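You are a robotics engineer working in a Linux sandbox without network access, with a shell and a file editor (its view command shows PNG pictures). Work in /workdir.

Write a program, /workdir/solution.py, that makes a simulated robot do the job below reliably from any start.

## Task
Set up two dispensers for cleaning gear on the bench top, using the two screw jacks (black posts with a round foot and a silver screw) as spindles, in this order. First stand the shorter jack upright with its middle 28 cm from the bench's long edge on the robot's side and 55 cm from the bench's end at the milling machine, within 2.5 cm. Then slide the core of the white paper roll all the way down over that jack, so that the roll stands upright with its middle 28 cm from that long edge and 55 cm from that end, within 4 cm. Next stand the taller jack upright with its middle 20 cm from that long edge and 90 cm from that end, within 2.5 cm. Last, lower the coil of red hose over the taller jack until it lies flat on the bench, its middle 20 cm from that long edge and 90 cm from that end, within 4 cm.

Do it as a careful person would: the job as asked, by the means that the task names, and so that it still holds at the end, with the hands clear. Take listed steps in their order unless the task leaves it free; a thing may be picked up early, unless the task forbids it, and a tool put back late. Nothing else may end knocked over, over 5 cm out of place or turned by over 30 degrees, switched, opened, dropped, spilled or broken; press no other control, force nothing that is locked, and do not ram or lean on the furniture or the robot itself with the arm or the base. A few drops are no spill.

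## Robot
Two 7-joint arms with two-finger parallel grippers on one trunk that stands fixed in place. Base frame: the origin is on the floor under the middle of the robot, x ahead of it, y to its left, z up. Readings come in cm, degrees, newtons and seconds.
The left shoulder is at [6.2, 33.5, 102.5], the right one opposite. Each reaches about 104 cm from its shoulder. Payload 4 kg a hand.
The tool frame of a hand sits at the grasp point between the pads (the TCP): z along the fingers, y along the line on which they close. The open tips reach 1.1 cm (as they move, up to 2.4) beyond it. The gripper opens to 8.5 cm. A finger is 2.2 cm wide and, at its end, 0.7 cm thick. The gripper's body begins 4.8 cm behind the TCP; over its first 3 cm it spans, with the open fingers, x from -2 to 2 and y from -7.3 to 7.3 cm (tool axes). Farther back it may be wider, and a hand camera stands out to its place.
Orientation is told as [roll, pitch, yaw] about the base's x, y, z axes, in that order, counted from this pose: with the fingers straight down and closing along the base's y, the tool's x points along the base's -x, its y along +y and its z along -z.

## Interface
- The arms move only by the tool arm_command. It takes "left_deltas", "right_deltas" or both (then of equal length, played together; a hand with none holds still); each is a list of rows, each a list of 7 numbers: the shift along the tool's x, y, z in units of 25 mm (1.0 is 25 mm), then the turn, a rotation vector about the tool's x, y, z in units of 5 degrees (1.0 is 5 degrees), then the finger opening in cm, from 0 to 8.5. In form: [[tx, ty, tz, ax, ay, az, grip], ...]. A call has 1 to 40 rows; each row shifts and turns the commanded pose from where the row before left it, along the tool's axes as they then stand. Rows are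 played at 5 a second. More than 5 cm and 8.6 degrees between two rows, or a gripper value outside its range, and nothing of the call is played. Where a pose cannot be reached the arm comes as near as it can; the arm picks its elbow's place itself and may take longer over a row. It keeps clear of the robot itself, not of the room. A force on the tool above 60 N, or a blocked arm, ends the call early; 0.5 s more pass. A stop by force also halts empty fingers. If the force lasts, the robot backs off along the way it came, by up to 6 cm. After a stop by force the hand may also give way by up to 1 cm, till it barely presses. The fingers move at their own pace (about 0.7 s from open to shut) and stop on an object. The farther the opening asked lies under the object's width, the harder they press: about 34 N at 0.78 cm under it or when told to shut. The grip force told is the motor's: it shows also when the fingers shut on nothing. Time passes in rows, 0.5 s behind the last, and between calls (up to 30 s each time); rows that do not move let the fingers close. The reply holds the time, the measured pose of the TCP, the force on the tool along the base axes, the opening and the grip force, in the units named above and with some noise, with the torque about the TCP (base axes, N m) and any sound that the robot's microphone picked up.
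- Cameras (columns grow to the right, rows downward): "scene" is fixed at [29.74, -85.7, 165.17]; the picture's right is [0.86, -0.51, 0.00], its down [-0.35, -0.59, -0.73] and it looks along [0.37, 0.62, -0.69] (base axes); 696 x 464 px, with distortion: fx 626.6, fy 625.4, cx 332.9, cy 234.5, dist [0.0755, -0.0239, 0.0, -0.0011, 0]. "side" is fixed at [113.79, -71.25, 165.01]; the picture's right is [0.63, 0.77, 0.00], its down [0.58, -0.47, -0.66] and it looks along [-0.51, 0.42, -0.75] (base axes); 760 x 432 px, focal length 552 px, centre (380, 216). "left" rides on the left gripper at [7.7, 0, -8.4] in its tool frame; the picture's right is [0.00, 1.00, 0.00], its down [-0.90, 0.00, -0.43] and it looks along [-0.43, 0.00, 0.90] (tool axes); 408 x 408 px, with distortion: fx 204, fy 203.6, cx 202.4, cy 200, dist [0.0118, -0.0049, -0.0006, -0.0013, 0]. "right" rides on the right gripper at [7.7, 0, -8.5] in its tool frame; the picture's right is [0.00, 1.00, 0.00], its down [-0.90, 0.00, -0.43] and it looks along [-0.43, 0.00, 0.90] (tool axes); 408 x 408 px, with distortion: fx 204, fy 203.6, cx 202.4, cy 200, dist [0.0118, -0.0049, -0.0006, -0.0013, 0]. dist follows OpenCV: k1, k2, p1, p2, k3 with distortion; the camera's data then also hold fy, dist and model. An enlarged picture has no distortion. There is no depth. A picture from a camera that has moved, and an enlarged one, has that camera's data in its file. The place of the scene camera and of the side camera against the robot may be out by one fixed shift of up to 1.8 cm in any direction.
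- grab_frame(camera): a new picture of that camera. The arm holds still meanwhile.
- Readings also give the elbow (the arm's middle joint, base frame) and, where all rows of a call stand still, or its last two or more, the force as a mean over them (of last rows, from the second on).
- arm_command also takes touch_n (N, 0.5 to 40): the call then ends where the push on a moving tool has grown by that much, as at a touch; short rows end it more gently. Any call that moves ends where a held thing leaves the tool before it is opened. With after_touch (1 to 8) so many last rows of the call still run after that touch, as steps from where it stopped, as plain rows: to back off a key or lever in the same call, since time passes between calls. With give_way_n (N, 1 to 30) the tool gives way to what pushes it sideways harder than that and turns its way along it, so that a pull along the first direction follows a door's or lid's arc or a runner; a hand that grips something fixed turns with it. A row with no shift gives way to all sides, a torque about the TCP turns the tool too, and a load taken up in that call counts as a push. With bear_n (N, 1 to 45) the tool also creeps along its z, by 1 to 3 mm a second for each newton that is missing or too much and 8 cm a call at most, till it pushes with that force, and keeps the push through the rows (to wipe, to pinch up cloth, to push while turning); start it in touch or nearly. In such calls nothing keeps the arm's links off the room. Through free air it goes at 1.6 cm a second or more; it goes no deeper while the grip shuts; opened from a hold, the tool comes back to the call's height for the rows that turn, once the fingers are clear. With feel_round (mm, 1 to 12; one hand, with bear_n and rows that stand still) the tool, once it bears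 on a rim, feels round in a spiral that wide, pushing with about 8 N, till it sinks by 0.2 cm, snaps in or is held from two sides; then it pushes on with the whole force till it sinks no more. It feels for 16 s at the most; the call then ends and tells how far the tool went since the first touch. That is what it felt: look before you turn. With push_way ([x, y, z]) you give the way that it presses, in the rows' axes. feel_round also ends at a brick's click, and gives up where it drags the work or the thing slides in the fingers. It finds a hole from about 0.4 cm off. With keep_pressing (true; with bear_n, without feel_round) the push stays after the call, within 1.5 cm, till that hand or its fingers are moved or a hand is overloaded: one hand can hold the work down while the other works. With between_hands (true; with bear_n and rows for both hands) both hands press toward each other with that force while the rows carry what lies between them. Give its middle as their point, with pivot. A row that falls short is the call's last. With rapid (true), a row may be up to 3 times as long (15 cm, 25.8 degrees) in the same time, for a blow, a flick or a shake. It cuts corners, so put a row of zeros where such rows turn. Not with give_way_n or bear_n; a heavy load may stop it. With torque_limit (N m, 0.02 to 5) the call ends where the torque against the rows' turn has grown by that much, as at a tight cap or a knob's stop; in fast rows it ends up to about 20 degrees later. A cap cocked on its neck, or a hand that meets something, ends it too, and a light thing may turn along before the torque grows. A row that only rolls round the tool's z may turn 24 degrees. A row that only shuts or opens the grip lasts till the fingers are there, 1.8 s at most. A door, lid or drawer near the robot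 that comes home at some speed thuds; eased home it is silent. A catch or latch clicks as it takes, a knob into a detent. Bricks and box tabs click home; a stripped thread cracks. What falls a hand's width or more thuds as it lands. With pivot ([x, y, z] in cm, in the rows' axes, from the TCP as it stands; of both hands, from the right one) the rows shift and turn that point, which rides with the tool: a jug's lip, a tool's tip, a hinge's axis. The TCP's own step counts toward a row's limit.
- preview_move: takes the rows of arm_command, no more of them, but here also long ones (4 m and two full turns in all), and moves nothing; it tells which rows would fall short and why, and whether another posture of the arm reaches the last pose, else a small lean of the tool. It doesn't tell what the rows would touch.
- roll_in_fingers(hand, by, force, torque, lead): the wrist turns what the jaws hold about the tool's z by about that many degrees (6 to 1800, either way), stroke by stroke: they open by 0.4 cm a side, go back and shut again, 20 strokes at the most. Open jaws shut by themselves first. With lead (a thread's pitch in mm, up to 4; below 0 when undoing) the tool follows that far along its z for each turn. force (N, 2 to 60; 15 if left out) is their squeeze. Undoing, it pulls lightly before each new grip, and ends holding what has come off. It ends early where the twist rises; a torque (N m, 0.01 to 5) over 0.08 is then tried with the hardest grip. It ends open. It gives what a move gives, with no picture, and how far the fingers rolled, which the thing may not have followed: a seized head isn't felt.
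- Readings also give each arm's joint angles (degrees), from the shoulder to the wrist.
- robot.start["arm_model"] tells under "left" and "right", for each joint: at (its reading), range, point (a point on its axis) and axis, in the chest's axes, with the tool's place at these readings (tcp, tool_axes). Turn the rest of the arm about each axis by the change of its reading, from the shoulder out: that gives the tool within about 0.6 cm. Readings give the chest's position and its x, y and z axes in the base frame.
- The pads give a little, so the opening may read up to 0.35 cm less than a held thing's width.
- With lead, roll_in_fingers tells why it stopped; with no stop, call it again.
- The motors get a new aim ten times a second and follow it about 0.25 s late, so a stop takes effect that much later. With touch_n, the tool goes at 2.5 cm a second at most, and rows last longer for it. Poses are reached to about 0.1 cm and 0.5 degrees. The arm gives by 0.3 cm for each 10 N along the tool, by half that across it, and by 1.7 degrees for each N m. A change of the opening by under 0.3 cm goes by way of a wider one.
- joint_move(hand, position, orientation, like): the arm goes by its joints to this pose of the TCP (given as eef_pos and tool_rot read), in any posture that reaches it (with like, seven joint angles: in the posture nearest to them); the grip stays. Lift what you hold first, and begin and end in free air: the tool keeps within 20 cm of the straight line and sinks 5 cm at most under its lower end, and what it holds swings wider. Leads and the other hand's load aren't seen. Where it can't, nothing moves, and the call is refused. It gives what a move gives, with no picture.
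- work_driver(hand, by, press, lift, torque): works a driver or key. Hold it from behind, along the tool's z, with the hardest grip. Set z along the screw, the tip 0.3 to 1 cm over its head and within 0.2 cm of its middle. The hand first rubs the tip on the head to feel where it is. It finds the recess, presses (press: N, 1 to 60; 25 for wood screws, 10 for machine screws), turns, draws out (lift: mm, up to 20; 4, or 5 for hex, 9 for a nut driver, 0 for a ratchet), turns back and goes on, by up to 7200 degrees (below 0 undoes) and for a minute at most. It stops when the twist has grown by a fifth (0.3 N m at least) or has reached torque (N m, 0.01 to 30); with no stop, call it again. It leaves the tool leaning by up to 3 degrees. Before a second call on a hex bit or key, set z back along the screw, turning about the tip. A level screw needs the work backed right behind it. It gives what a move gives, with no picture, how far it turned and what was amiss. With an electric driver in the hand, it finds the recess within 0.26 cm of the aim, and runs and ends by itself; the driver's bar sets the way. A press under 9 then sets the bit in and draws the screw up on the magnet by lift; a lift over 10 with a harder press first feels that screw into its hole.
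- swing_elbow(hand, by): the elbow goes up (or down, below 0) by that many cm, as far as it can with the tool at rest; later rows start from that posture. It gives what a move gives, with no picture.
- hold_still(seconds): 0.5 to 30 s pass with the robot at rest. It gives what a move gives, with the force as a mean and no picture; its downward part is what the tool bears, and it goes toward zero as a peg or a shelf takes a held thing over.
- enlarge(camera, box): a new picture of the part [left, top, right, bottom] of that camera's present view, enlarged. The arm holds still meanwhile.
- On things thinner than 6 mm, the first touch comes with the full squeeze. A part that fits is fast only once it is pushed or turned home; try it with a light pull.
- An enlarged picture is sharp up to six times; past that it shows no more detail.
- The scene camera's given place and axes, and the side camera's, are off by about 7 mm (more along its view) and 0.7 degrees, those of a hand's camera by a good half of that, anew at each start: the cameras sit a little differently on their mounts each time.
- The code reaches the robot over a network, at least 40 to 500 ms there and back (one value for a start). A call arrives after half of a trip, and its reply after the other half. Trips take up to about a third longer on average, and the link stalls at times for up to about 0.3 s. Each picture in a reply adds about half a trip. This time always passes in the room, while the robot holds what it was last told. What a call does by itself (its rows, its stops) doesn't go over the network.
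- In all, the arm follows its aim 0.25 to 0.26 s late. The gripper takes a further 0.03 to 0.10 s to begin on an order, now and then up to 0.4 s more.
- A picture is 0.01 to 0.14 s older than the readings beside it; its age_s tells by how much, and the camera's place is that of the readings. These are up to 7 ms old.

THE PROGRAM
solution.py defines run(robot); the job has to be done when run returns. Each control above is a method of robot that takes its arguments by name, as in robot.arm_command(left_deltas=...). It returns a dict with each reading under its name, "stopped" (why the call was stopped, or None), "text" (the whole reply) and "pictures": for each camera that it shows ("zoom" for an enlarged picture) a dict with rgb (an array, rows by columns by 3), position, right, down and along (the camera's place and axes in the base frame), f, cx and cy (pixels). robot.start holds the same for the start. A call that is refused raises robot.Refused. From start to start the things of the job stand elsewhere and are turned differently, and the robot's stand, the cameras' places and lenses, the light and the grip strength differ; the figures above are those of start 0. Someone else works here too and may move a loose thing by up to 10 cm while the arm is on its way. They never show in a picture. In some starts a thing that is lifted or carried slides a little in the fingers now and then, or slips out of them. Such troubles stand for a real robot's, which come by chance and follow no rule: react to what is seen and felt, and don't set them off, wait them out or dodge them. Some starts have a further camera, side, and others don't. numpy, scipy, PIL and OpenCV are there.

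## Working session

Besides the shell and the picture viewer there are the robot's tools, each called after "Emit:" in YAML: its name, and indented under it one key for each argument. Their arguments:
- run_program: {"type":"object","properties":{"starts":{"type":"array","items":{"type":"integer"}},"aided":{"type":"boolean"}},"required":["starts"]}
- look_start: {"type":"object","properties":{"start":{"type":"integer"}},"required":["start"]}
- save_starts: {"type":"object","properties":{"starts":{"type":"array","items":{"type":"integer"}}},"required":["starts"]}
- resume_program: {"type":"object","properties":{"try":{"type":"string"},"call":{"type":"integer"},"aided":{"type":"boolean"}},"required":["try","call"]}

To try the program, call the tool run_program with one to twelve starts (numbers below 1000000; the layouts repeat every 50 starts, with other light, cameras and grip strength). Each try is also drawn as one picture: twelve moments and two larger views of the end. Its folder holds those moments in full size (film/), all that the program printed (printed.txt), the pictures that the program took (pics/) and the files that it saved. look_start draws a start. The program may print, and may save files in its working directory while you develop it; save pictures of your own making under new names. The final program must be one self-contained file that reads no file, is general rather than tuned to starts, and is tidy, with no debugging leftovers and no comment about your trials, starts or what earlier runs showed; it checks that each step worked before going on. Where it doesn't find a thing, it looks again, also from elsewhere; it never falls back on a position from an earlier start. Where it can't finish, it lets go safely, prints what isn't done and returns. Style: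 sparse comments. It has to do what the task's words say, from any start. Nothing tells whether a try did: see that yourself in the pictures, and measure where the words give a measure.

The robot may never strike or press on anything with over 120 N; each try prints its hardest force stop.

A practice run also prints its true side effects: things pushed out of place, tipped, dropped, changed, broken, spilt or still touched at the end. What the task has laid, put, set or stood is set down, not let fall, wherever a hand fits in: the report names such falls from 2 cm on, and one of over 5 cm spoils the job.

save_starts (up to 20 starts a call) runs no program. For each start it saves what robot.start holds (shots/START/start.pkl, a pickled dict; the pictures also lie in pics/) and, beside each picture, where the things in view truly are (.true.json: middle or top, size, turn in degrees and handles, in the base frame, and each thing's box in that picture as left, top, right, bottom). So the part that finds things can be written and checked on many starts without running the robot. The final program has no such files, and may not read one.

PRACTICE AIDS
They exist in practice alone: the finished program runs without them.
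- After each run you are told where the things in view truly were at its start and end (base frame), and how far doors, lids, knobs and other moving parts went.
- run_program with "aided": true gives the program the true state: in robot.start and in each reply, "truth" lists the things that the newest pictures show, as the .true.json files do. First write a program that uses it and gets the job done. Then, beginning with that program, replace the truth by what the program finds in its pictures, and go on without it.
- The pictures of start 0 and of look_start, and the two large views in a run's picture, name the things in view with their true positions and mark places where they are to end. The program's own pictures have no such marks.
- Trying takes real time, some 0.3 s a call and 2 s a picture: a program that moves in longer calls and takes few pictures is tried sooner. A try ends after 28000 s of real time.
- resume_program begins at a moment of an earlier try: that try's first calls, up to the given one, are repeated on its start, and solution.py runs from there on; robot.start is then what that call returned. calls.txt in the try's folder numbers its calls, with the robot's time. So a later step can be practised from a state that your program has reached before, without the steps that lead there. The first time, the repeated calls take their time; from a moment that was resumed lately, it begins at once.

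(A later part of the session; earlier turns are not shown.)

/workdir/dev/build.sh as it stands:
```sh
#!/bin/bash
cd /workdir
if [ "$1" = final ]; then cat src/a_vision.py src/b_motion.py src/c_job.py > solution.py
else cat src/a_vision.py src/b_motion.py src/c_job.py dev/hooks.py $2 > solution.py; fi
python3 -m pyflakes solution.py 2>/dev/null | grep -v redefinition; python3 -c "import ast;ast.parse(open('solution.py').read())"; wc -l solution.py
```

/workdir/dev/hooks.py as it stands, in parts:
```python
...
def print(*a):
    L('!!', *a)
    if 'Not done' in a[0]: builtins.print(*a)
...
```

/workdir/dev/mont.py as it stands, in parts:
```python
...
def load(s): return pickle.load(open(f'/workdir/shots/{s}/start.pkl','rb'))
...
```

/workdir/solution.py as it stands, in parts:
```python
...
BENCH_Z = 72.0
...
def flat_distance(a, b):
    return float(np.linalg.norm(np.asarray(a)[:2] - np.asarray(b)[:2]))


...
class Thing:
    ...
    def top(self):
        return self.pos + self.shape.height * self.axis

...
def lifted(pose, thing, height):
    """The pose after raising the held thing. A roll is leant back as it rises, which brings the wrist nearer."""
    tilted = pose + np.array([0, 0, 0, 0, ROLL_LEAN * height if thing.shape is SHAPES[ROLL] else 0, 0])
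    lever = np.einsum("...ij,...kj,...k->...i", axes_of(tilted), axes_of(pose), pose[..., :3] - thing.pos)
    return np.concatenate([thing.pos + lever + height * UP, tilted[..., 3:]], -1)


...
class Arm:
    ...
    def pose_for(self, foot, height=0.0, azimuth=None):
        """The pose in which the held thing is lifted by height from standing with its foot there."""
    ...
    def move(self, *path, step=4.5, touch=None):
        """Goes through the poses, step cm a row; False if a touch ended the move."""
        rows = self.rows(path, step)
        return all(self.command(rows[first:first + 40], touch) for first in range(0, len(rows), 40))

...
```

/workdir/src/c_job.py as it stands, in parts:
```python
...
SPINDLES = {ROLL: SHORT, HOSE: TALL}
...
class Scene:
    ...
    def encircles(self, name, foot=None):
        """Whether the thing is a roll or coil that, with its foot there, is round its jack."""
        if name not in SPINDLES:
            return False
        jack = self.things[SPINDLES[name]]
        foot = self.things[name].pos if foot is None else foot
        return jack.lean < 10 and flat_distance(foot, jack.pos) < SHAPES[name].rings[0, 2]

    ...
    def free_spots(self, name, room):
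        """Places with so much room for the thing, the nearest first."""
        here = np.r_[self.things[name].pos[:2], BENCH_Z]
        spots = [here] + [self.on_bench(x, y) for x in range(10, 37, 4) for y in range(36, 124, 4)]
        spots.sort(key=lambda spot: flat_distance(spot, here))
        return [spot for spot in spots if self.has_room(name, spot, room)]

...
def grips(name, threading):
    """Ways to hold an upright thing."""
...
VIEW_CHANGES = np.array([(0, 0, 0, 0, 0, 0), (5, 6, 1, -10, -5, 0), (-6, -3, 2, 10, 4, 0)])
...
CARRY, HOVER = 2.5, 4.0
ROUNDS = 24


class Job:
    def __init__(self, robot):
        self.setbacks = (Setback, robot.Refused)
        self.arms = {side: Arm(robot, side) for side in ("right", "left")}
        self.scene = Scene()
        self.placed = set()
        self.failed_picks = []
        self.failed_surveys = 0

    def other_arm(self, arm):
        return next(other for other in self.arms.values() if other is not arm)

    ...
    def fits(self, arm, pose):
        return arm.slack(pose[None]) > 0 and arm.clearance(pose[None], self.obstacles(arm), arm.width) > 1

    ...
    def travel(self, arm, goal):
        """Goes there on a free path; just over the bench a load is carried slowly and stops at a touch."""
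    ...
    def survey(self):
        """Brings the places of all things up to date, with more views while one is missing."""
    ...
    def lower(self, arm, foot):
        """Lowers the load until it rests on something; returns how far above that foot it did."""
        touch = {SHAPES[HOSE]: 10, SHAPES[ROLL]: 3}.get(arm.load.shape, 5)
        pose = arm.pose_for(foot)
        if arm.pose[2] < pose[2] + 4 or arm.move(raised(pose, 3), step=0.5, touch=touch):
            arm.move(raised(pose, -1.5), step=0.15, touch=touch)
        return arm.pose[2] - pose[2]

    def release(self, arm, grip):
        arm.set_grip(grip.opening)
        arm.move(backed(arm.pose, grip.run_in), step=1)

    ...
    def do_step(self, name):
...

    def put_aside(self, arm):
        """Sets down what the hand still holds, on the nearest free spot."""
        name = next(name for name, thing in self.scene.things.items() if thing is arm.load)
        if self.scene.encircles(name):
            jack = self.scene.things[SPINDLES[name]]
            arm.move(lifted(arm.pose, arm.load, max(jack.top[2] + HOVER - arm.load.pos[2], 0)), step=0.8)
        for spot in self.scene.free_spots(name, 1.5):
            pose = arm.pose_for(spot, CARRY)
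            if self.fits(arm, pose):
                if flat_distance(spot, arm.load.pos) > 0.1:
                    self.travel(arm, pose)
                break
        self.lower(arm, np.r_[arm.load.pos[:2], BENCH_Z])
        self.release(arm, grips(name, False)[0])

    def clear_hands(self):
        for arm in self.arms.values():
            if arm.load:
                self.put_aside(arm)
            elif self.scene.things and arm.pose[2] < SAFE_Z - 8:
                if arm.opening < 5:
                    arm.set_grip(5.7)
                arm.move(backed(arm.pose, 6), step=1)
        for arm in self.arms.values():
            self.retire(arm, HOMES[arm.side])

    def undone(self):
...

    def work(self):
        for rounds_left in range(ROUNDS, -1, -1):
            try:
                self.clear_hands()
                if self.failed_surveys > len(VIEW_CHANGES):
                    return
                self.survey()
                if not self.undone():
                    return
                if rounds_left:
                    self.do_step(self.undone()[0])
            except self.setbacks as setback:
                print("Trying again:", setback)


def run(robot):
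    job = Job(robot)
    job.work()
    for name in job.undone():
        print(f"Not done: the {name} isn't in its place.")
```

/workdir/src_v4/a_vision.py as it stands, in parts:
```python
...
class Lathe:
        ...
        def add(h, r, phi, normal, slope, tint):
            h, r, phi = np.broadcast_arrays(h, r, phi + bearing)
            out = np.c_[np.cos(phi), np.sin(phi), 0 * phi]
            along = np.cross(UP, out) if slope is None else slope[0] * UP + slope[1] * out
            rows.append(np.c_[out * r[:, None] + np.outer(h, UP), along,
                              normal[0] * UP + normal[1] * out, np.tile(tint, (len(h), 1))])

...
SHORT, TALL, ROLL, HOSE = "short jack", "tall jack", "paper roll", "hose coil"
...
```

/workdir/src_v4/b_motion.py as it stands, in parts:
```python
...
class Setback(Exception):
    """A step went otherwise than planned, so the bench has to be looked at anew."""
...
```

```bash
cd /workdir && cp -r src src_v5 && python - <<'E'
p='src/c_job.py'
s=open(p).read()
old=s[s.index('    def put_aside(self, arm):'):s.index('    def clear_hands(self):')]
new='''    def carry_clear(self, arm, name):
        """Takes the load off its jack and over the nearest free spot."""
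        if self.scene.encircles(name):
            jack = self.scene.things[SPINDLES[name]]
            arm.move(lifted(arm.pose, arm.load, max(jack.top[2] + HOVER - arm.load.pos[2], 0)), step=0.8)
        for spot in self.scene.free_spots(name, 1.5):
            pose = arm.pose_for(spot, CARRY)
            if self.fits(arm, pose):
                if flat_distance(spot, arm.load.pos) > 0.1:
                    self.travel(arm, pose)
                return

    def put_aside(self, arm):
        """Sets down what the hand still holds: on a free spot or, failing that, straight below."""
        name = next(name for name, thing in self.scene.things.items() if thing is arm.load)
        self.failed_set_downs += 1
        if self.failed_set_downs <= 3:
            self.carry_clear(arm, name)
        self.lower(arm, np.r_[arm.load.pos[:2], BENCH_Z])
        self.release(arm, grips(name, False)[0])
        self.failed_set_downs = 0

'''
s=s.replace(old,new)
s=s.replace('''        self.failed_surveys = 0

    def other_arm''','''        self.failed_surveys = 0
        self.failed_set_downs = 0

    def other_arm''')
old=s[s.index('    def work(self):'):]
new='''    def work(self):
        for rounds_left in range(ROUNDS + SPARE_ROUNDS, 0, -1):
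            try:
                self.clear_hands()
                if self.failed_surveys > len(VIEW_CHANGES):
                    return
                self.survey()
                if not self.undone() or rounds_left <= SPARE_ROUNDS:
                    return
                self.do_step(self.undone()[0])
            except self.setbacks as setback:
                print("Trying again:", setback)


def run(robot):
    job = Job(robot)
    job.work()
    for name in job.undone():
        print(f"Not done: the {name} isn't in its place.")
    if job.failed_surveys:
        print("Not done: the last check, as not all things were found.")
'''
s=s.replace(old,new)
s=s.replace('ROUNDS = 24\n','''# The spare rounds only serve to let go and to check.
ROUNDS, SPARE_ROUNDS = 24, 6
''')
open(p,'w').write(s)
E
diff src_v5/c_job.py src/c_job.py; dev/build.sh final; awk 'length>120' solution.py; grep -n "open(\|truth\|pickle\|import " solution.py; sed -n 1,40p dev/fake.py
```

```text
245c245,246
< ROUNDS = 24
---
> # The spare rounds only serve to let go and to check.
> ROUNDS, SPARE_ROUNDS = 24, 6
255a257
>         self.failed_set_downs = 0
536,538c538,539
<     def put_aside(self, arm):
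<         """Sets down what the hand still holds, on the nearest free spot."""
<         name = next(name for name, thing in self.scene.things.items() if thing is arm.load)
---
>     def carry_clear(self, arm, name):
>         """Takes the load off its jack and over the nearest free spot."""
547c548,555
<                 break
---
>                 return
> 
>     def put_aside(self, arm):
>         """Sets down what the hand still holds: on a free spot or, failing that, straight below."""
>         name = next(name for name, thing in self.scene.things.items() if thing is arm.load)
>         self.failed_set_downs += 1
>         if self.failed_set_downs <= 3:
>             self.carry_clear(arm, name)
549a558
>         self.failed_set_downs = 0
576c585
<         for rounds_left in range(ROUNDS, -1, -1):
---
>         for rounds_left in range(ROUNDS + SPARE_ROUNDS, 0, -1):
582c591
<                 if not self.undone():
---
>                 if not self.undone() or rounds_left <= SPARE_ROUNDS:
584,585c593
<                 if rounds_left:
<                     self.do_step(self.undone()[0])
---
>                 self.do_step(self.undone()[0])
594a603,604
>     if job.failed_surveys:
>         print("Not done: the last check, as not all things were found.")
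1285 solution.py
5:import copy
6:import itertools
7:from collections import namedtuple
9:import cv2
10:import numpy as np
11:from scipy import ndimage
12:from scipy.spatial.transform import Rotation
import sys,time; sys.path.insert(0,'/workdir/dev')
for f in('a_vision','b_motion','c_job'): exec(open(f'/workdir/src/{f}.py').read())
from truth import truth
np.set_printoptions(precision=1,suppress=True,linewidth=200)
KEY={SHORT:'short',TALL:'tall',ROLL:'roll',HOSE:'hose'}
class Fake:
    class Refused(Exception): pass
    def __init__(s):
        s.p={h:np.array(HOMES[h][:3],float) for h in HOMES}; s.R={h:axes_of(HOMES[h]) for h in HOMES}; s.w={h:8.5 for h in HOMES}; s.start=s.rep(); s.rows=0; s.job=None
    def rep(s,stop=None):
        r={'chest position':[0,0,102.5],'stopped':stop}
        for h in HOMES: r.update({h+'_eef_pos':s.p[h].copy(),h+'_tool_rot':Rotation.from_matrix(s.R[h]@READING_AXES).as_euler('xyz',degrees=True),h+'_grip_width':s.w[h],h+'_elbow':[0,0,0],h+'_joint angles':EASY_POSTURE,h+'_ft_force':[0,0,0],h+'_mean force':[0,0,0]})
        return r
    def preview_move(s,**k): return {'text':'every row is in reach'}
    def joint_move(s,hand,position,orientation,like=None):
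        s.p[hand]=np.array(position); s.R[hand]=Rotation.from_euler('xyz',orientation,degrees=True).as_matrix()@READING_AXES; return s.rep()
    def arm_command(s,touch_n=None,**k):
        (h,rows),=k.items(); h=h.split('_')[0]; arm=s.job.arms[h]
        for r in rows:
            assert np.linalg.norm(r[:3])*2.5<=5 and np.linalg.norm(r[3:6])*5<=8.6
            s.p[h]=s.p[h]+s.R[h]@r[:3]*2.5; s.R[h]=s.R[h]@turn(np.array(r[3:6])*5); s.w[h]=max(r[6],3.45); s.rows+=1
            if touch_n and arm.load:
                z=(s.p[h]+s.R[h]@arm.load_pos)[2]; floor=72+(SEAT if arm.load.shape is SHAPES[ROLL] and s.job.scene.encircles(ROLL) else 0)
                if z<floor: return s.rep('as was asked')
        return s.rep()
def go(seed,jit,setup=None):
    T=truth(seed); rb=Fake(); job=rb.job=Job(rb); out=[]; sc=job.scene
    sc.bench=Thing(BenchTop,np.r_[T['bench'],72]); sc.things={n:Thing(SHAPES[n],np.r_[T[k],72]) for n,k in KEY.items()}
    rng=np.random.default_rng(seed+jit*100)
    while jit:
        n=list(KEY)[rng.integers(4)]; t=sc.things[n].shifted(np.r_[heading(rng.uniform(0,360))*rng.uniform(6,10),np.zeros(4)])
        if jit>=200: n=ROLL; t=sc.things[n].put_at(sc.on_bench(28,55)+heading(rng.uniform(0,360))*rng.uniform(12,22)); sc.things[SHORT]=sc.things[SHORT].put_at(sc.on_bench(28,55)); job.placed.add(SHORT)
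        if jit>=100 and n!=HOSE: t=lying(t.shape,rng.uniform(0,360)).put_at(t.pos)
        elif jit>=100: continue
        pts=t.shape.surface()@t.rot.T+t.pos
        if pts[:,0].min()>T['bench'][0] and all(o.gap(pts).min()>1 for o in sc.obstacles(n)):
            sc.things[n]=t; out.append(f"[{KEY[n]}{t.pos[:2]}"+(f" az{azimuth_of(t.axis):.0f}]" if jit>=100 else "]")); break
    job.survey=lambda:None; sc.confirm=sc.confirm_around=lambda *a:None; Arm.look=lambda s:None
    def mo(arm,az):
        h=job.other_arm(arm)
```

```bash
cd /workdir && cat > dev/x_aside.py <<'E'

# experiment: one setback while carrying each thing; for the tall jack carry_clear always fails
_travel = Job.travel; _seen = set()
def _tr(self, arm, goal):
    _travel(self, arm, goal)
    if arm.load and id(arm.load.shape) not in _seen:
        _seen.add(id(arm.load.shape)); raise Setback("test setback")
Job.travel = _tr
_cc = Job.carry_clear
def _c(self, arm, name):
    if name == TALL: raise Setback("test no path")
    _cc(self, arm, name)
Job.carry_clear = _c
E
dev/build.sh dev dev/x_aside.py
```

```text
1387 solution.py
```

Emit:
run_program:
  starts: [6,13]

```text
start 6: the program ran to its end; ended at 624 s after 317 calls; force stops 0; side effects: none; picture: runs/029_start6/film.png
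truly, at the start (base frame, cm): screw jack middle [71.3, -20.4, 75.6], turned 123.0 degrees; steel bench top top [76.5, 5.0, 72.0], turned 180.0 degrees; paper towel roll middle [66.8, 5.9, 83.5], turned 51.0 degrees; screw jack middle [54.0, -7.1, 78.0], turned 150.0 degrees; coiled hose middle [62.8, 33.5, 75.4], turned -15.0 degrees; jack five head middle [54.0, -7.1, 93.0], turned to -0.0 degrees (shut 0.0, open 3600.0); jack five thread middle [54.0, -7.1, 86.3], slid to -0.0 (shut 0.0, open 2.0); jack three head middle [71.3, -20.4, 84.0], turned to -0.0 degrees (shut 0.0, open 3600.0); jack three thread middle [71.3, -20.4, 79.3], slid to -0.0 (shut 0.0, open 2.0); degreaser bottle trigger middle [53.1, 58.9, 90.0], turned to -0.0 degrees (shut 0.0, open 20.0); degreaser bottle middle [56.0, 60.0, 83.2], turned 20.0 degrees; vice two front jaw middle [89.0, 39.9, 80.5], slid to 0.61 (shut 0.0, open 1.2); sponge middle [69.0, 61.0, 73.6]; vice two screw middle [92.7, 39.9, 79.9], turned to 885.0 degrees (shut 0.0, open 1800.0)
truly, at the end (base frame, cm): screw jack middle [78.0, -23.0, 75.6], turned 120.0 degrees; steel bench top top [76.5, 5.0, 72.0], turned 180.0 degrees; paper towel roll middle [78.2, -22.8, 85.5], turned 17.0 degrees; screw jack middle [70.1, 12.2, 78.0], turned 175.0 degrees; coiled hose middle [70.5, 12.2, 75.4], turned -13.0 degrees; jack five head middle [70.1, 12.2, 93.0], turned to 6.1 degrees (shut 0.0, open 3600.0); feed dial middle [58.5, -62.9, 113.2], turned to 30.0 degrees (shut -90.0, open 90.0); cycle stop button middle [47.3, -62.9, 112.6], slid to -0.0 (shut 0.0, open 0.4); jack five thread middle [70.1, 12.2, 86.3], slid to 0.0 (shut 0.0, open 2.0); emergency stop button middle [47.5, -62.7, 122.9], slid to 0.0 (shut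 0.0, open 0.8); cycle start button middle [47.3, -63.8, 117.4], slid to -0.0 (shut 0.0, open 0.4); mode dial middle [67.0, -62.8, 112.8], turned to 60.0 degrees (shut -60.0, open 60.0); hold key middle [55.6, -65.0, 120.8], slid to -0.0 (shut 0.0, open 0.2); a lock key middle [55.3, -65.6, 123.7], slid to -0.0 (shut 0.0, open 0.2); c lock key middle [53.0, -65.6, 123.7], slid to -0.0 (shut 0.0, open 0.2); z lock key middle [59.9, -65.5, 123.4], slid to -0.0 (shut 0.0, open 0.2)
truly, parts that move: jack five head turns from 0 (shut) to 3600 (open) degrees: -0 at the start, -0 to 6.1 on the way, 6.1 at the end; jack five thread slides from 0 (shut) to 20 (open) mm: -0 at the start, -0 to -0 on the way, 0 at the end; jack three head turns from 0 (shut) to 3600 (open) degrees: -0 at the start, -0 to -0 on the way, -0 at the end; jack three thread slides from 0 (shut) to 20 (open) mm: -0 at the start, -0 to -0 on the way, -0 at the end; degreaser bottle trigger turns from 0 (shut) to 20 (open) degrees: -0 at the start, -0 to -0 on the way, -0 at the end; vice two front jaw slides from 0 (shut) to 12 (open) mm: 6.1 at the start, 6.1 to 6.1 on the way, 6.1 at the end; vice two screw turns from 0 (shut) to 1800 (open) degrees: 885 at the start, 885 to 885 on the way, 885 at the end; feed dial turns from -90 (shut) to 90 (open) degrees: 30 at the start, 30 to 30 on the way, 30 at the end

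start 13: the program ran to its end; ended at 505 s after 327 calls; force stops 0; side effects: paper roll tipped; picture: runs/029_start13/film.png
truly, at the start (base frame, cm): screw jack middle [62.7, -30.8, 75.6], turned 115.0 degrees; steel bench top top [76.5, 5.0, 72.0], turned -180.0 degrees; paper towel roll middle [68.7, -0.1, 83.5], turned -116.0 degrees; screw jack middle [53.5, -4.0, 78.0], turned -174.0 degrees; coiled hose middle [65.1, 29.7, 75.4], turned 91.0 degrees; jack five head middle [53.5, -4.0, 93.0], turned to -0.0 degrees (shut 0.0, open 3600.0); jack five thread middle [53.5, -4.0, 86.3], slid to -0.0 (shut 0.0, open 2.0); jack three head middle [62.7, -30.8, 84.0], turned to -0.0 degrees (shut 0.0, open 3600.0); jack three thread middle [62.7, -30.8, 79.3], slid to -0.0 (shut 0.0, open 2.0); degreaser bottle trigger middle [53.1, 59.0, 90.0], turned to -0.0 degrees (shut 0.0, open 20.0)
truly, at the end (base frame, cm): screw jack middle [78.2, -22.9, 75.6], turned 121.0 degrees; steel bench top top [76.5, 5.0, 72.0], turned -180.0 degrees; paper towel roll middle [59.0, -37.2, 77.4], turned 88.0 degrees; screw jack middle [53.5, -4.0, 78.0], turned -174.0 degrees; coiled hose middle [65.1, 29.7, 75.4], turned 91.0 degrees; jack five head middle [53.5, -4.0, 93.0], turned to -0.0 degrees (shut 0.0, open 3600.0); jack five thread middle [53.5, -4.0, 86.3], slid to -0.0 (shut 0.0, open 2.0); jack three head middle [78.2, -22.9, 84.0], turned to -0.0 degrees (shut 0.0, open 3600.0); program nine key middle [78.2, -62.7, 102.2], slid to -0.0 (shut 0.0, open 0.2); jack three thread middle [78.2, -22.9, 79.3], slid to -0.0 (shut 0.0, open 2.0); program eight key middle [80.2, -62.7, 102.2], slid to -0.0 (shut 0.0, open 0.2); degreaser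 bottle trigger middle [53.1, 59.0, 90.0], turned to -0.0 degrees (shut 0.0, open 20.0); program seven key middle [82.3, -62.7, 102.2], slid to -0.0 (shut 0.0, open 0.2)
truly, parts that move: jack five head turns from 0 (shut) to 3600 (open) degrees: -0 at the start, -0 to -0 on the way, -0 at the end; jack five thread slides from 0 (shut) to 20 (open) mm: -0 at the start, -0 to -0 on the way, -0 at the end; jack three head turns from 0 (shut) to 3600 (open) degrees: -0 at the start, -0 to 0.1 on the way, -0 at the end; jack three thread slides from 0 (shut) to 20 (open) mm: -0 at the start, -0 to -0 on the way, -0 at the end; degreaser bottle trigger turns from 0 (shut) to 20 (open) degrees: -0 at the start, -0 to -0 on the way, -0 at the end; program nine key slides from 0 (shut) to 2 (open) mm: -0 at the start, -0 to -0 on the way, -0 at the end; program eight key slides from 0 (shut) to 2 (open) mm: -0 at the start, -0 to -0 on the way, -0 at the end; program seven key slides from 0 (shut) to 2 (open) mm: -0 at the start, -0 to -0 on the way, -0 at the end
Not done: the paper roll isn't in its place.
Not done: the tall jack isn't in its place.
Not done: the hose coil isn't in its place.
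```

```bash
cd /workdir && python dev/ev.py 029; grep -n "!!\|^> \|^< " runs/029_start13/log.txt | cut -c1-200 | head -90
```

```text
13 504 [short #38r20 z86: test setback] [paper #106r4 z111: test setback] [paper #111r17 z109 row3: the load touched something] [paper #113r15 z109 row1: the load touched something] [paper #115r15 z109 row2: the load touched something] ANYWHERE RAISE [paper #146r3 z115: the left arm can't follow its path] RAISE [paper #156l3 z115: the left arm can't follow its path] RAISE [paper #163r6 z115: the left arm can't follow its path] RAISE [paper #172l17 z83: the left arm can't follow its path] RAISE [paper #183r6 z115: the left arm can't follow its path] RAISE [paper #192l17 z84: the left arm can't follow its path] RAISE [paper #203r6 z115: the left arm can't follow its path] RAISE [paper #212l17 z83: the left arm can't follow its path] RAISE [paper #225l17 z84: the left arm can't follow its path] RAISE [paper #236r6 z115: the left arm can't follow its path] RAISE [paper #245l17 z84: the left arm can't follow its path] RAISE [paper #256r6 z115: the left arm can't follow its path] RAISE [paper #265l17 z82: the left arm can't follow its path] RAISE [paper #278l17 z84: the left arm can't follow its path] RAISE [paper #289r6 z115: the left arm can't follow its path] RAISE [paper #298l17 z84: the left arm can't follow its path] RAISE [paper #309r6 z115: the left arm can't follow its path] RAISE [paper #318l17 z83: the left arm can't follow its path] [paper #325l17 z115: Not done: the paper roll isn't in its place.] [paper #325l17 z115: Not done: the tall jack isn't in its place.] [paper #325l17 z115: Not done: the hose coil isn't in its place.]
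6 624 [short #38r10 z86: test setback] [paper #92r5 z111: test setback] [tall #165l27 z95: test setback] [tall #165l27 z95: test no path] [tall #165l27 z95: test no path] [tall #165l27 z95: test no path] [hose #215l27 z78 row2: the load touched something] [hose #243l3 z102: test setback] [hose #274l26 z81 row5: the load touched something] [hose #277l3 z81: the held thing slipped out]
7:> survey
33:< learn 19.5s bench [ 50.21 -77.71  72.  ] 0.02 mounts [ 0.27 -0.16  0.32 -0.18  0.17 -0.25] [-0.53  0.05  0.06  0.15  0.17  0.11]
34:> do_step short jack
35:< plan 0.4s short jack [ 78.19 -22.7   72.  ] right tilt 25 pick [ 62.81 -30.88  83.6    2.66  25.     0.  ] end 9
36:> take short jack
52:!! Trying again: test setback
53:> put_aside
54:> lower
62:> survey
76:> do_step short jack
77:< plan 0.4s short jack [ 78.19 -22.7   72.  ] right tilt 25 pick [ 78.17 -22.55  83.6    8.66  25.     0.  ] end 9
78:> take short jack
99:> lower
106:> survey
120:> do_step paper roll
121:< plan 0.3s paper roll [ 78.29 -22.95  74.1 ] right tilt 16 pick [70.46 -3.28 93.47 27.98 16.    0.  ] end 8
122:> take paper roll
142:< path [ 75 -21 111  13  22] [ 75 -23 111  12  22] [ 75 -23 111  12  22]
147:!! Trying again: test setback
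148:> put_aside
150:< path [ 69 -25 111   8  18] [ 69 -25 111   8  18] [ 68 -25  96   8  17]
154:!! Trying again: the load touched something
155:> put_aside
157:!! Trying again: the load touched something
158:> put_aside
160:!! Trying again: the load touched something
161:> put_aside
162:> lower
168:> survey
215:< find_anywhere 24.1s paper [ 47.56 -36.75  77.6 ] ax[ 1.   -0.04] sq0.00
216:> do_step paper roll
217:< plan_raising 0.3s paper roll left pick [ 47.3  -33.29  77.97  -2.29  70.     0.  ] end [ 58.74 -36.14  95.19 -32.29  40.     0.  ]
218:> raise_fallen paper roll
219:> take paper roll
224:!! Trying again: the left arm can't follow its path
227:> survey
234:> do_step paper roll
235:< plan_raising 0.5s paper roll left pick [ 47.18 -33.52  78.1   -1.3   60.     0.  ] end [ 58.63 -36.14  95.29 -31.3   40.     0.  ]
236:> raise_fallen paper roll
237:> take paper roll
241:!! Trying again: the left arm can't follow its path
243:> survey
250:> do_step paper roll
251:< plan_raising 0.4s paper roll left pick [ 47.22 -33.52  77.97  -1.29  70.     0.  ] end [ 58.71 -36.18  95.19 -31.29  40.     0.  ]
252:> raise_fallen paper roll
253:> take paper roll
256:!! Trying again: the left arm can't follow its path
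258:> survey
265:> do_step paper roll
266:< plan_raising 0.4s paper roll left pick [ 47.09 -33.53  78.2   -1.09  50.     0.  ] end [ 58.57 -36.08  95.49 -31.09  40.     0.  ]
267:> raise_fallen paper roll
268:> take paper roll
274:!! Trying again: the left arm can't follow its path
278:> survey
285:> do_step paper roll
286:< plan_raising 0.7s paper roll left pick [ 47.16 -33.51  78.1   -1.25  60.     0.  ] end [ 58.61 -36.12  95.29 -31.25  40.     0.  ]
287:> raise_fallen paper roll
288:> take paper roll
291:!! Trying again: the left arm can't follow its path
293:> survey
300:> do_step paper roll
301:< plan_raising 0.5s paper roll left pick [ 46.97 -33.53  78.26  -1.06  40.     0.  ] end [ 58.51 -36.03  95.77 -31.06  40.     0.  ]
302:> raise_fallen paper roll
303:> take paper roll
309:!! Trying again: the left arm can't follow its path
313:> survey
320:> do_step paper roll
321:< plan_raising 0.8s paper roll left pick [ 47.18 -33.54  77.97  -1.03  70.     0.  ] end [ 58.68 -36.14  95.19 -31.03  40.     0.  ]
322:> raise_fallen paper roll
323:> take paper roll
326:!! Trying again: the left arm can't follow its path
328:> survey
335:> do_step paper roll
336:< plan_raising 0.8s paper roll left pick [ 47.11 -33.55  78.2   -1.11  50.     0.  ] end [ 58.58 -36.1   95.49 -31.11  40.     0.  ]
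337:> raise_fallen paper roll
338:> take paper roll
344:!! Trying again: the left arm can't follow its path
348:> survey
355:> do_step paper roll
356:< plan_raising 0.7s paper roll left pick [ 46.96 -33.48  78.1   -1.08  30.     0.  ] end [ 58.25 -35.84  95.94 -31.08  40.     0.  ]
357:> raise_fallen paper roll
358:> take paper roll
364:!! Trying again: the left arm can't follow its path
368:> survey
375:> do_step paper roll
376:< plan_raising 0.7s paper roll left pick [ 47.18 -33.53  78.1   -1.14  60.     0.  ] end [ 58.64 -36.12  95.29 -31.14  40.     0.  ]
377:> raise_fallen paper roll
378:> take paper roll
381:!! Trying again: the left arm can't follow its path
383:> survey
```

View /workdir/runs/029_start13/film.png

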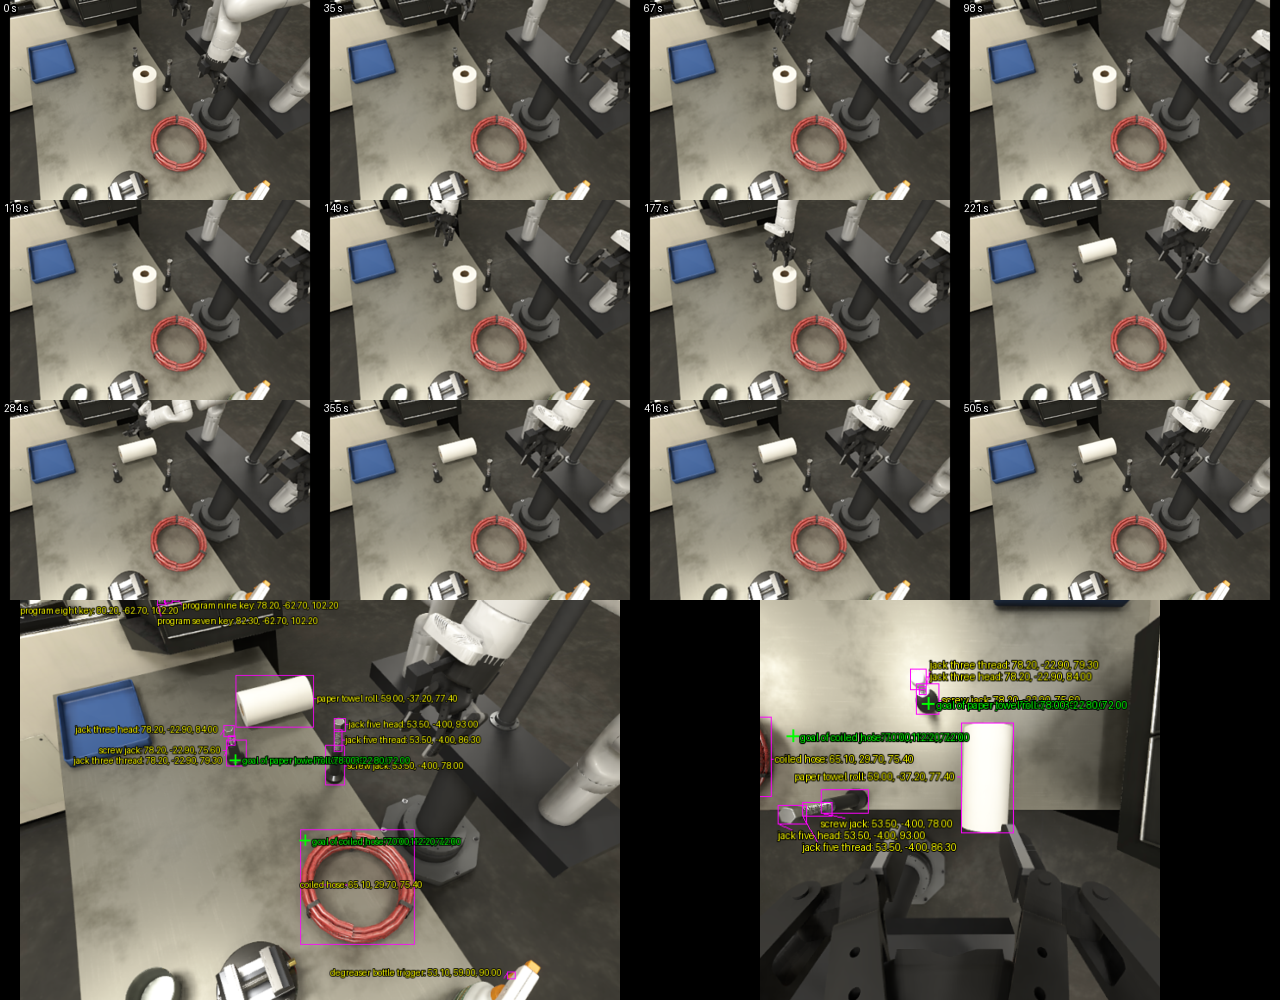

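```bash
cd /workdir && sed -n 120,170p runs/029_start13/log.txt | cut -c1-250; echo; grep -n "do_step hose" runs/029_start6/log.txt
```

```text
> do_step paper roll
< plan 0.3s paper roll [ 78.29 -22.95  74.1 ] right tilt 16 pick [70.46 -3.28 93.47 27.98 16.    0.  ] end 8
> take paper roll
  #86 t164 arm l10 [ 43.8  39.9 114.8  -0.   15.3  -0.1] w8.53 F[-0.6  0.4  0.4] q[-67   0 -52  90  -4  75  15] d[-0.15 -0.43  0.03 -0.11  0.31 -0.12]   
  #87 t168 joi l0 [ 44.   40.  115.    0.1  14.8   0.2] w8.53 F[ 0.4 -0.4  0.7] q[-66   1 -53  89  -3  76  14] d[-0.03  0.03  0.03  0.05 -0.2   0.19]   
  #88 t169 arm l3 [ 44.   40.  114.9  -0.   15.3  -0.1] w8.53 F[-0.1  0.1 -0.1] q[-66   0 -52  89  -3  76  14] d[ 0.02  0.04 -0.03  0.03  0.1   0.1 ]   
  #90 t172 arm r11 [ 58.   -5.8 106.2  28.2  34.    0.2] w8.49 F[ 0.8  1.1 -0.2] q[ 16  17 -15  93   8  36  -6] d[-0.37  0.    0.15  0.16  0.25  0.18]   
  #91 pic right
     sup 0.83 v1 paper [68.86 -0.12 72.  ]
     sup 0.80 v1 hose [65.34 29.75 72.  ]
     sup 0.83 v1 short [ 78.25 -22.98  72.  ]
     sup 0.76 v1 tall [53.6  -4.03 72.  ]
  #92 t174 arm r3 [ 58.   -5.8 106.2  28.2  34.    0.2] w5.68 F[ 0.3 -0.2 -0.1] q[ 16  17 -15  93   8  36  -6] d[-0.37 -0.01  0.15  0.16  0.25  0.18]   
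  #94 t176 arm r5 [68.9 -4.4 99.9 28.  15.9 -0.4] w5.68 F[0.4 0.2 0.4] q[ 19  45 -12  51   9  69  -1] d[-0.2  -0.13 -0.12  0.17  0.15 -0.21]   
  #95 pic right
     sup 0.89 v1 paper [68.91 -0.12 72.  ]
  #97 t178 arm r3 [ 68.8  -4.1 100.2  28.   16.1   0.4] w5.68 F[-0.2 -0.2  0.1] q[ 19  45 -13  51   9  69  -1] d[-0.19 -0.14 -0.16  0.2   0.25  0.18]   
  #98 t182 arm r16 [70.6 -3.1 93.6 28.  15.7  0. ] w5.68 F[0.3 0.  0.2] q[ 20  50 -12  52  10  63  -1] d[-0.1  -0.05  0.03  0.21 -0.05  0.18] touch2.5  
  #99 pic right
     sup 0.91 v1 paper [68.82 -0.07 72.  ]
  #100 t184 arm r3 [70.5 -3.1 93.8 28.  15.8 -0.4] w3.55 F[0.  0.3 1.3] q[ 20  50 -12  52  10  63  -1] d[-0.16 -0.02  0.18  0.2   0.05 -0.21]   
  #101 t186 arm r6 [70.  -3.4 96.2 28.  17.   0. ] w3.51 F[ 0.2  0.1 -1.6] q[ 19  47 -12  53   9  63  -1] d[-0.26 -0.03  0.05  0.21 -0.    0.18]   
< path [ 75 -21 111  13  22] [ 75 -23 111  12  22] [ 75 -23 111  12  22]
  #103 t197 arm r26 [ 74.5 -21.1 110.6  13.   22.   -0.6] w3.37 F[-0.1 -0.2 -1.2] q[ 6 40 -9 42  6 76  1] d[-0.28 -0.01 -0.06  0.15  0.22 -0.19] touch4  
  #104 t199 arm r3 [ 75.1 -22.9 110.6  11.7  21.9   0.1] w3.37 F[ 0.2 -0.3 -1.7] q[ 4 41 -9 41  5 77  1] d[-0.24 -0.11 -0.05  0.23 -0.07  0.23]   
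  #105 t200 arm r3 [ 75.1 -22.8 110.6  11.7  22.3  -0.3] w3.37 F[-0.4  0.1 -1.6] q[ 5 40 -9 42  6 76  1] d[-0.19 -0.07 -0.02  0.27  0.03  0.27]   
  #106 t202 arm r4 [ 76.1 -26.8 110.6   8.   23.4  -0.5] w3.37 F[-0.2 -0.3 -1.7] q[ 2 40 -8 42  5 74  1] d[-0.14 -0.06 -0.04 -0.07  0.17  0.2 ]   
!! Trying again: test setback
> put_aside
  #107 t202 arm r1 [ 76.1 -26.8 110.6   8.   23.4  -0.5] w3.37 F[-0.1 -0.2 -1.5] q[ 2 40 -8 42  5 75  1] d[-0.13 -0.06 -0.03 -0.07  0.17  0.2 ]   
< path [ 69 -25 111   8  18] [ 69 -25 111   8  18] [ 68 -25  96   8  17]
  #109 t206 arm r5 [ 69.6 -25.5 110.5   8.4  18.   -0.5] w3.37 F[-0.3 -0.2 -1.5] q[ 3 34 -8 52  5 76 -1] d[ 0.07 -0.12 -0.14  0.33  0.21  0.12]   
  #110 t207 arm r3 [ 69.3 -25.4 110.7   8.   17.9  -0.6] w3.37 F[ 0.1 -0.1 -1.6] q[ 3 33 -8 52  6 76 -2] d[ 0.   -0.06 -0.07  0.3   0.16 -0.05]   
  #111 t209 arm r17 [ 69.2 -25.3 109.1   8.   18.1  -0.6] w3.37 F[-0.8  0.4  0. ] q[ 3 33 -8 56  5 73 -2] d[ 0.  0.  0. -0.  0.  0.] touch4 stopped in row 3 (right hand): the force on the tool changed 
!! Trying again: the load touched something
> put_aside
  #113 t210 arm r15 [ 69.2 -25.3 109.    8.   17.6  -0.4] w3.37 F[-0.1  0.4 -1.6] q[ 3 33 -8 55  5 74 -2] d[ 0.  0.  0.  0. -0.  0.] touch4 stopped in row 1 (right hand): the force on the tool changed 
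!! Trying again: the load touched something
> put_aside
  #115 t212 arm r15 [ 69.2 -25.3 108.8   8.   17.6  -0.4] w3.37 F[ 0.5  0.5 -1.2] q[ 3 33 -8 56  5 73 -2] d[ 0.  0.  0.  0. -0.  0.] touch4 stopped in row 2 (right hand): the force on the tool changed 
!! Trying again: the load touched something
> put_aside
> lower
  #116 t213 arm r26 [ 69.2 -25.3 108.8   8.   17.7  -0.4] w3.37 F[-1.2 -0.5 -0.4] q[ 3 33 -8 56  5 73 -2] d[ 0.  0.  0.  0. -0.  0.] touch3 stopped in row 2 (right hand): the force on the tool changed 
  #117 t214 arm r3 [ 69.2 -25.3 108.8   8.   17.7  -0.4] w5.74 F[-0.2 -0.2  0.1] q[ 3 33 -8 56  5 73 -2] d[ 0.  0.  0.  0. -0.  0.]   
  #118 t217 arm r9 [ 67.  -25.6 115.5   8.   17.7  -0.4] w5.74 F[ 0.   0.2 -0.2] q[ 3 31 -8 48  5 84 -1] d[-0.07 -0.06  0.06  0.   -0.    0.  ]   
  #120 t219 arm r5 [ 54.9 -30.  115.2  -0.3  19.8   0. ] w5.74 F[-0.3 -0.3 -0.3] q[-1 10 -7 79  3 71 -6] d[-0.16 -0.01  0.28 -0.3  -0.2   0.  ]   
  #122 t221 arm l7 [ 54.8  23.7 114.8   0.   20.    0.1] w8.53 F[ 0.7 -0.4 -0. ] q[-26  18 -55  78  24  74 -29] d[-0.18 -0.24 -0.26  0.06  0.1   0.19]   
> survey
  #123 pic right
  #124 pic left

278:> do_step hose coil
312:> do_step hose coil
354:> do_step hose coil
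387:> do_step hose coil
```

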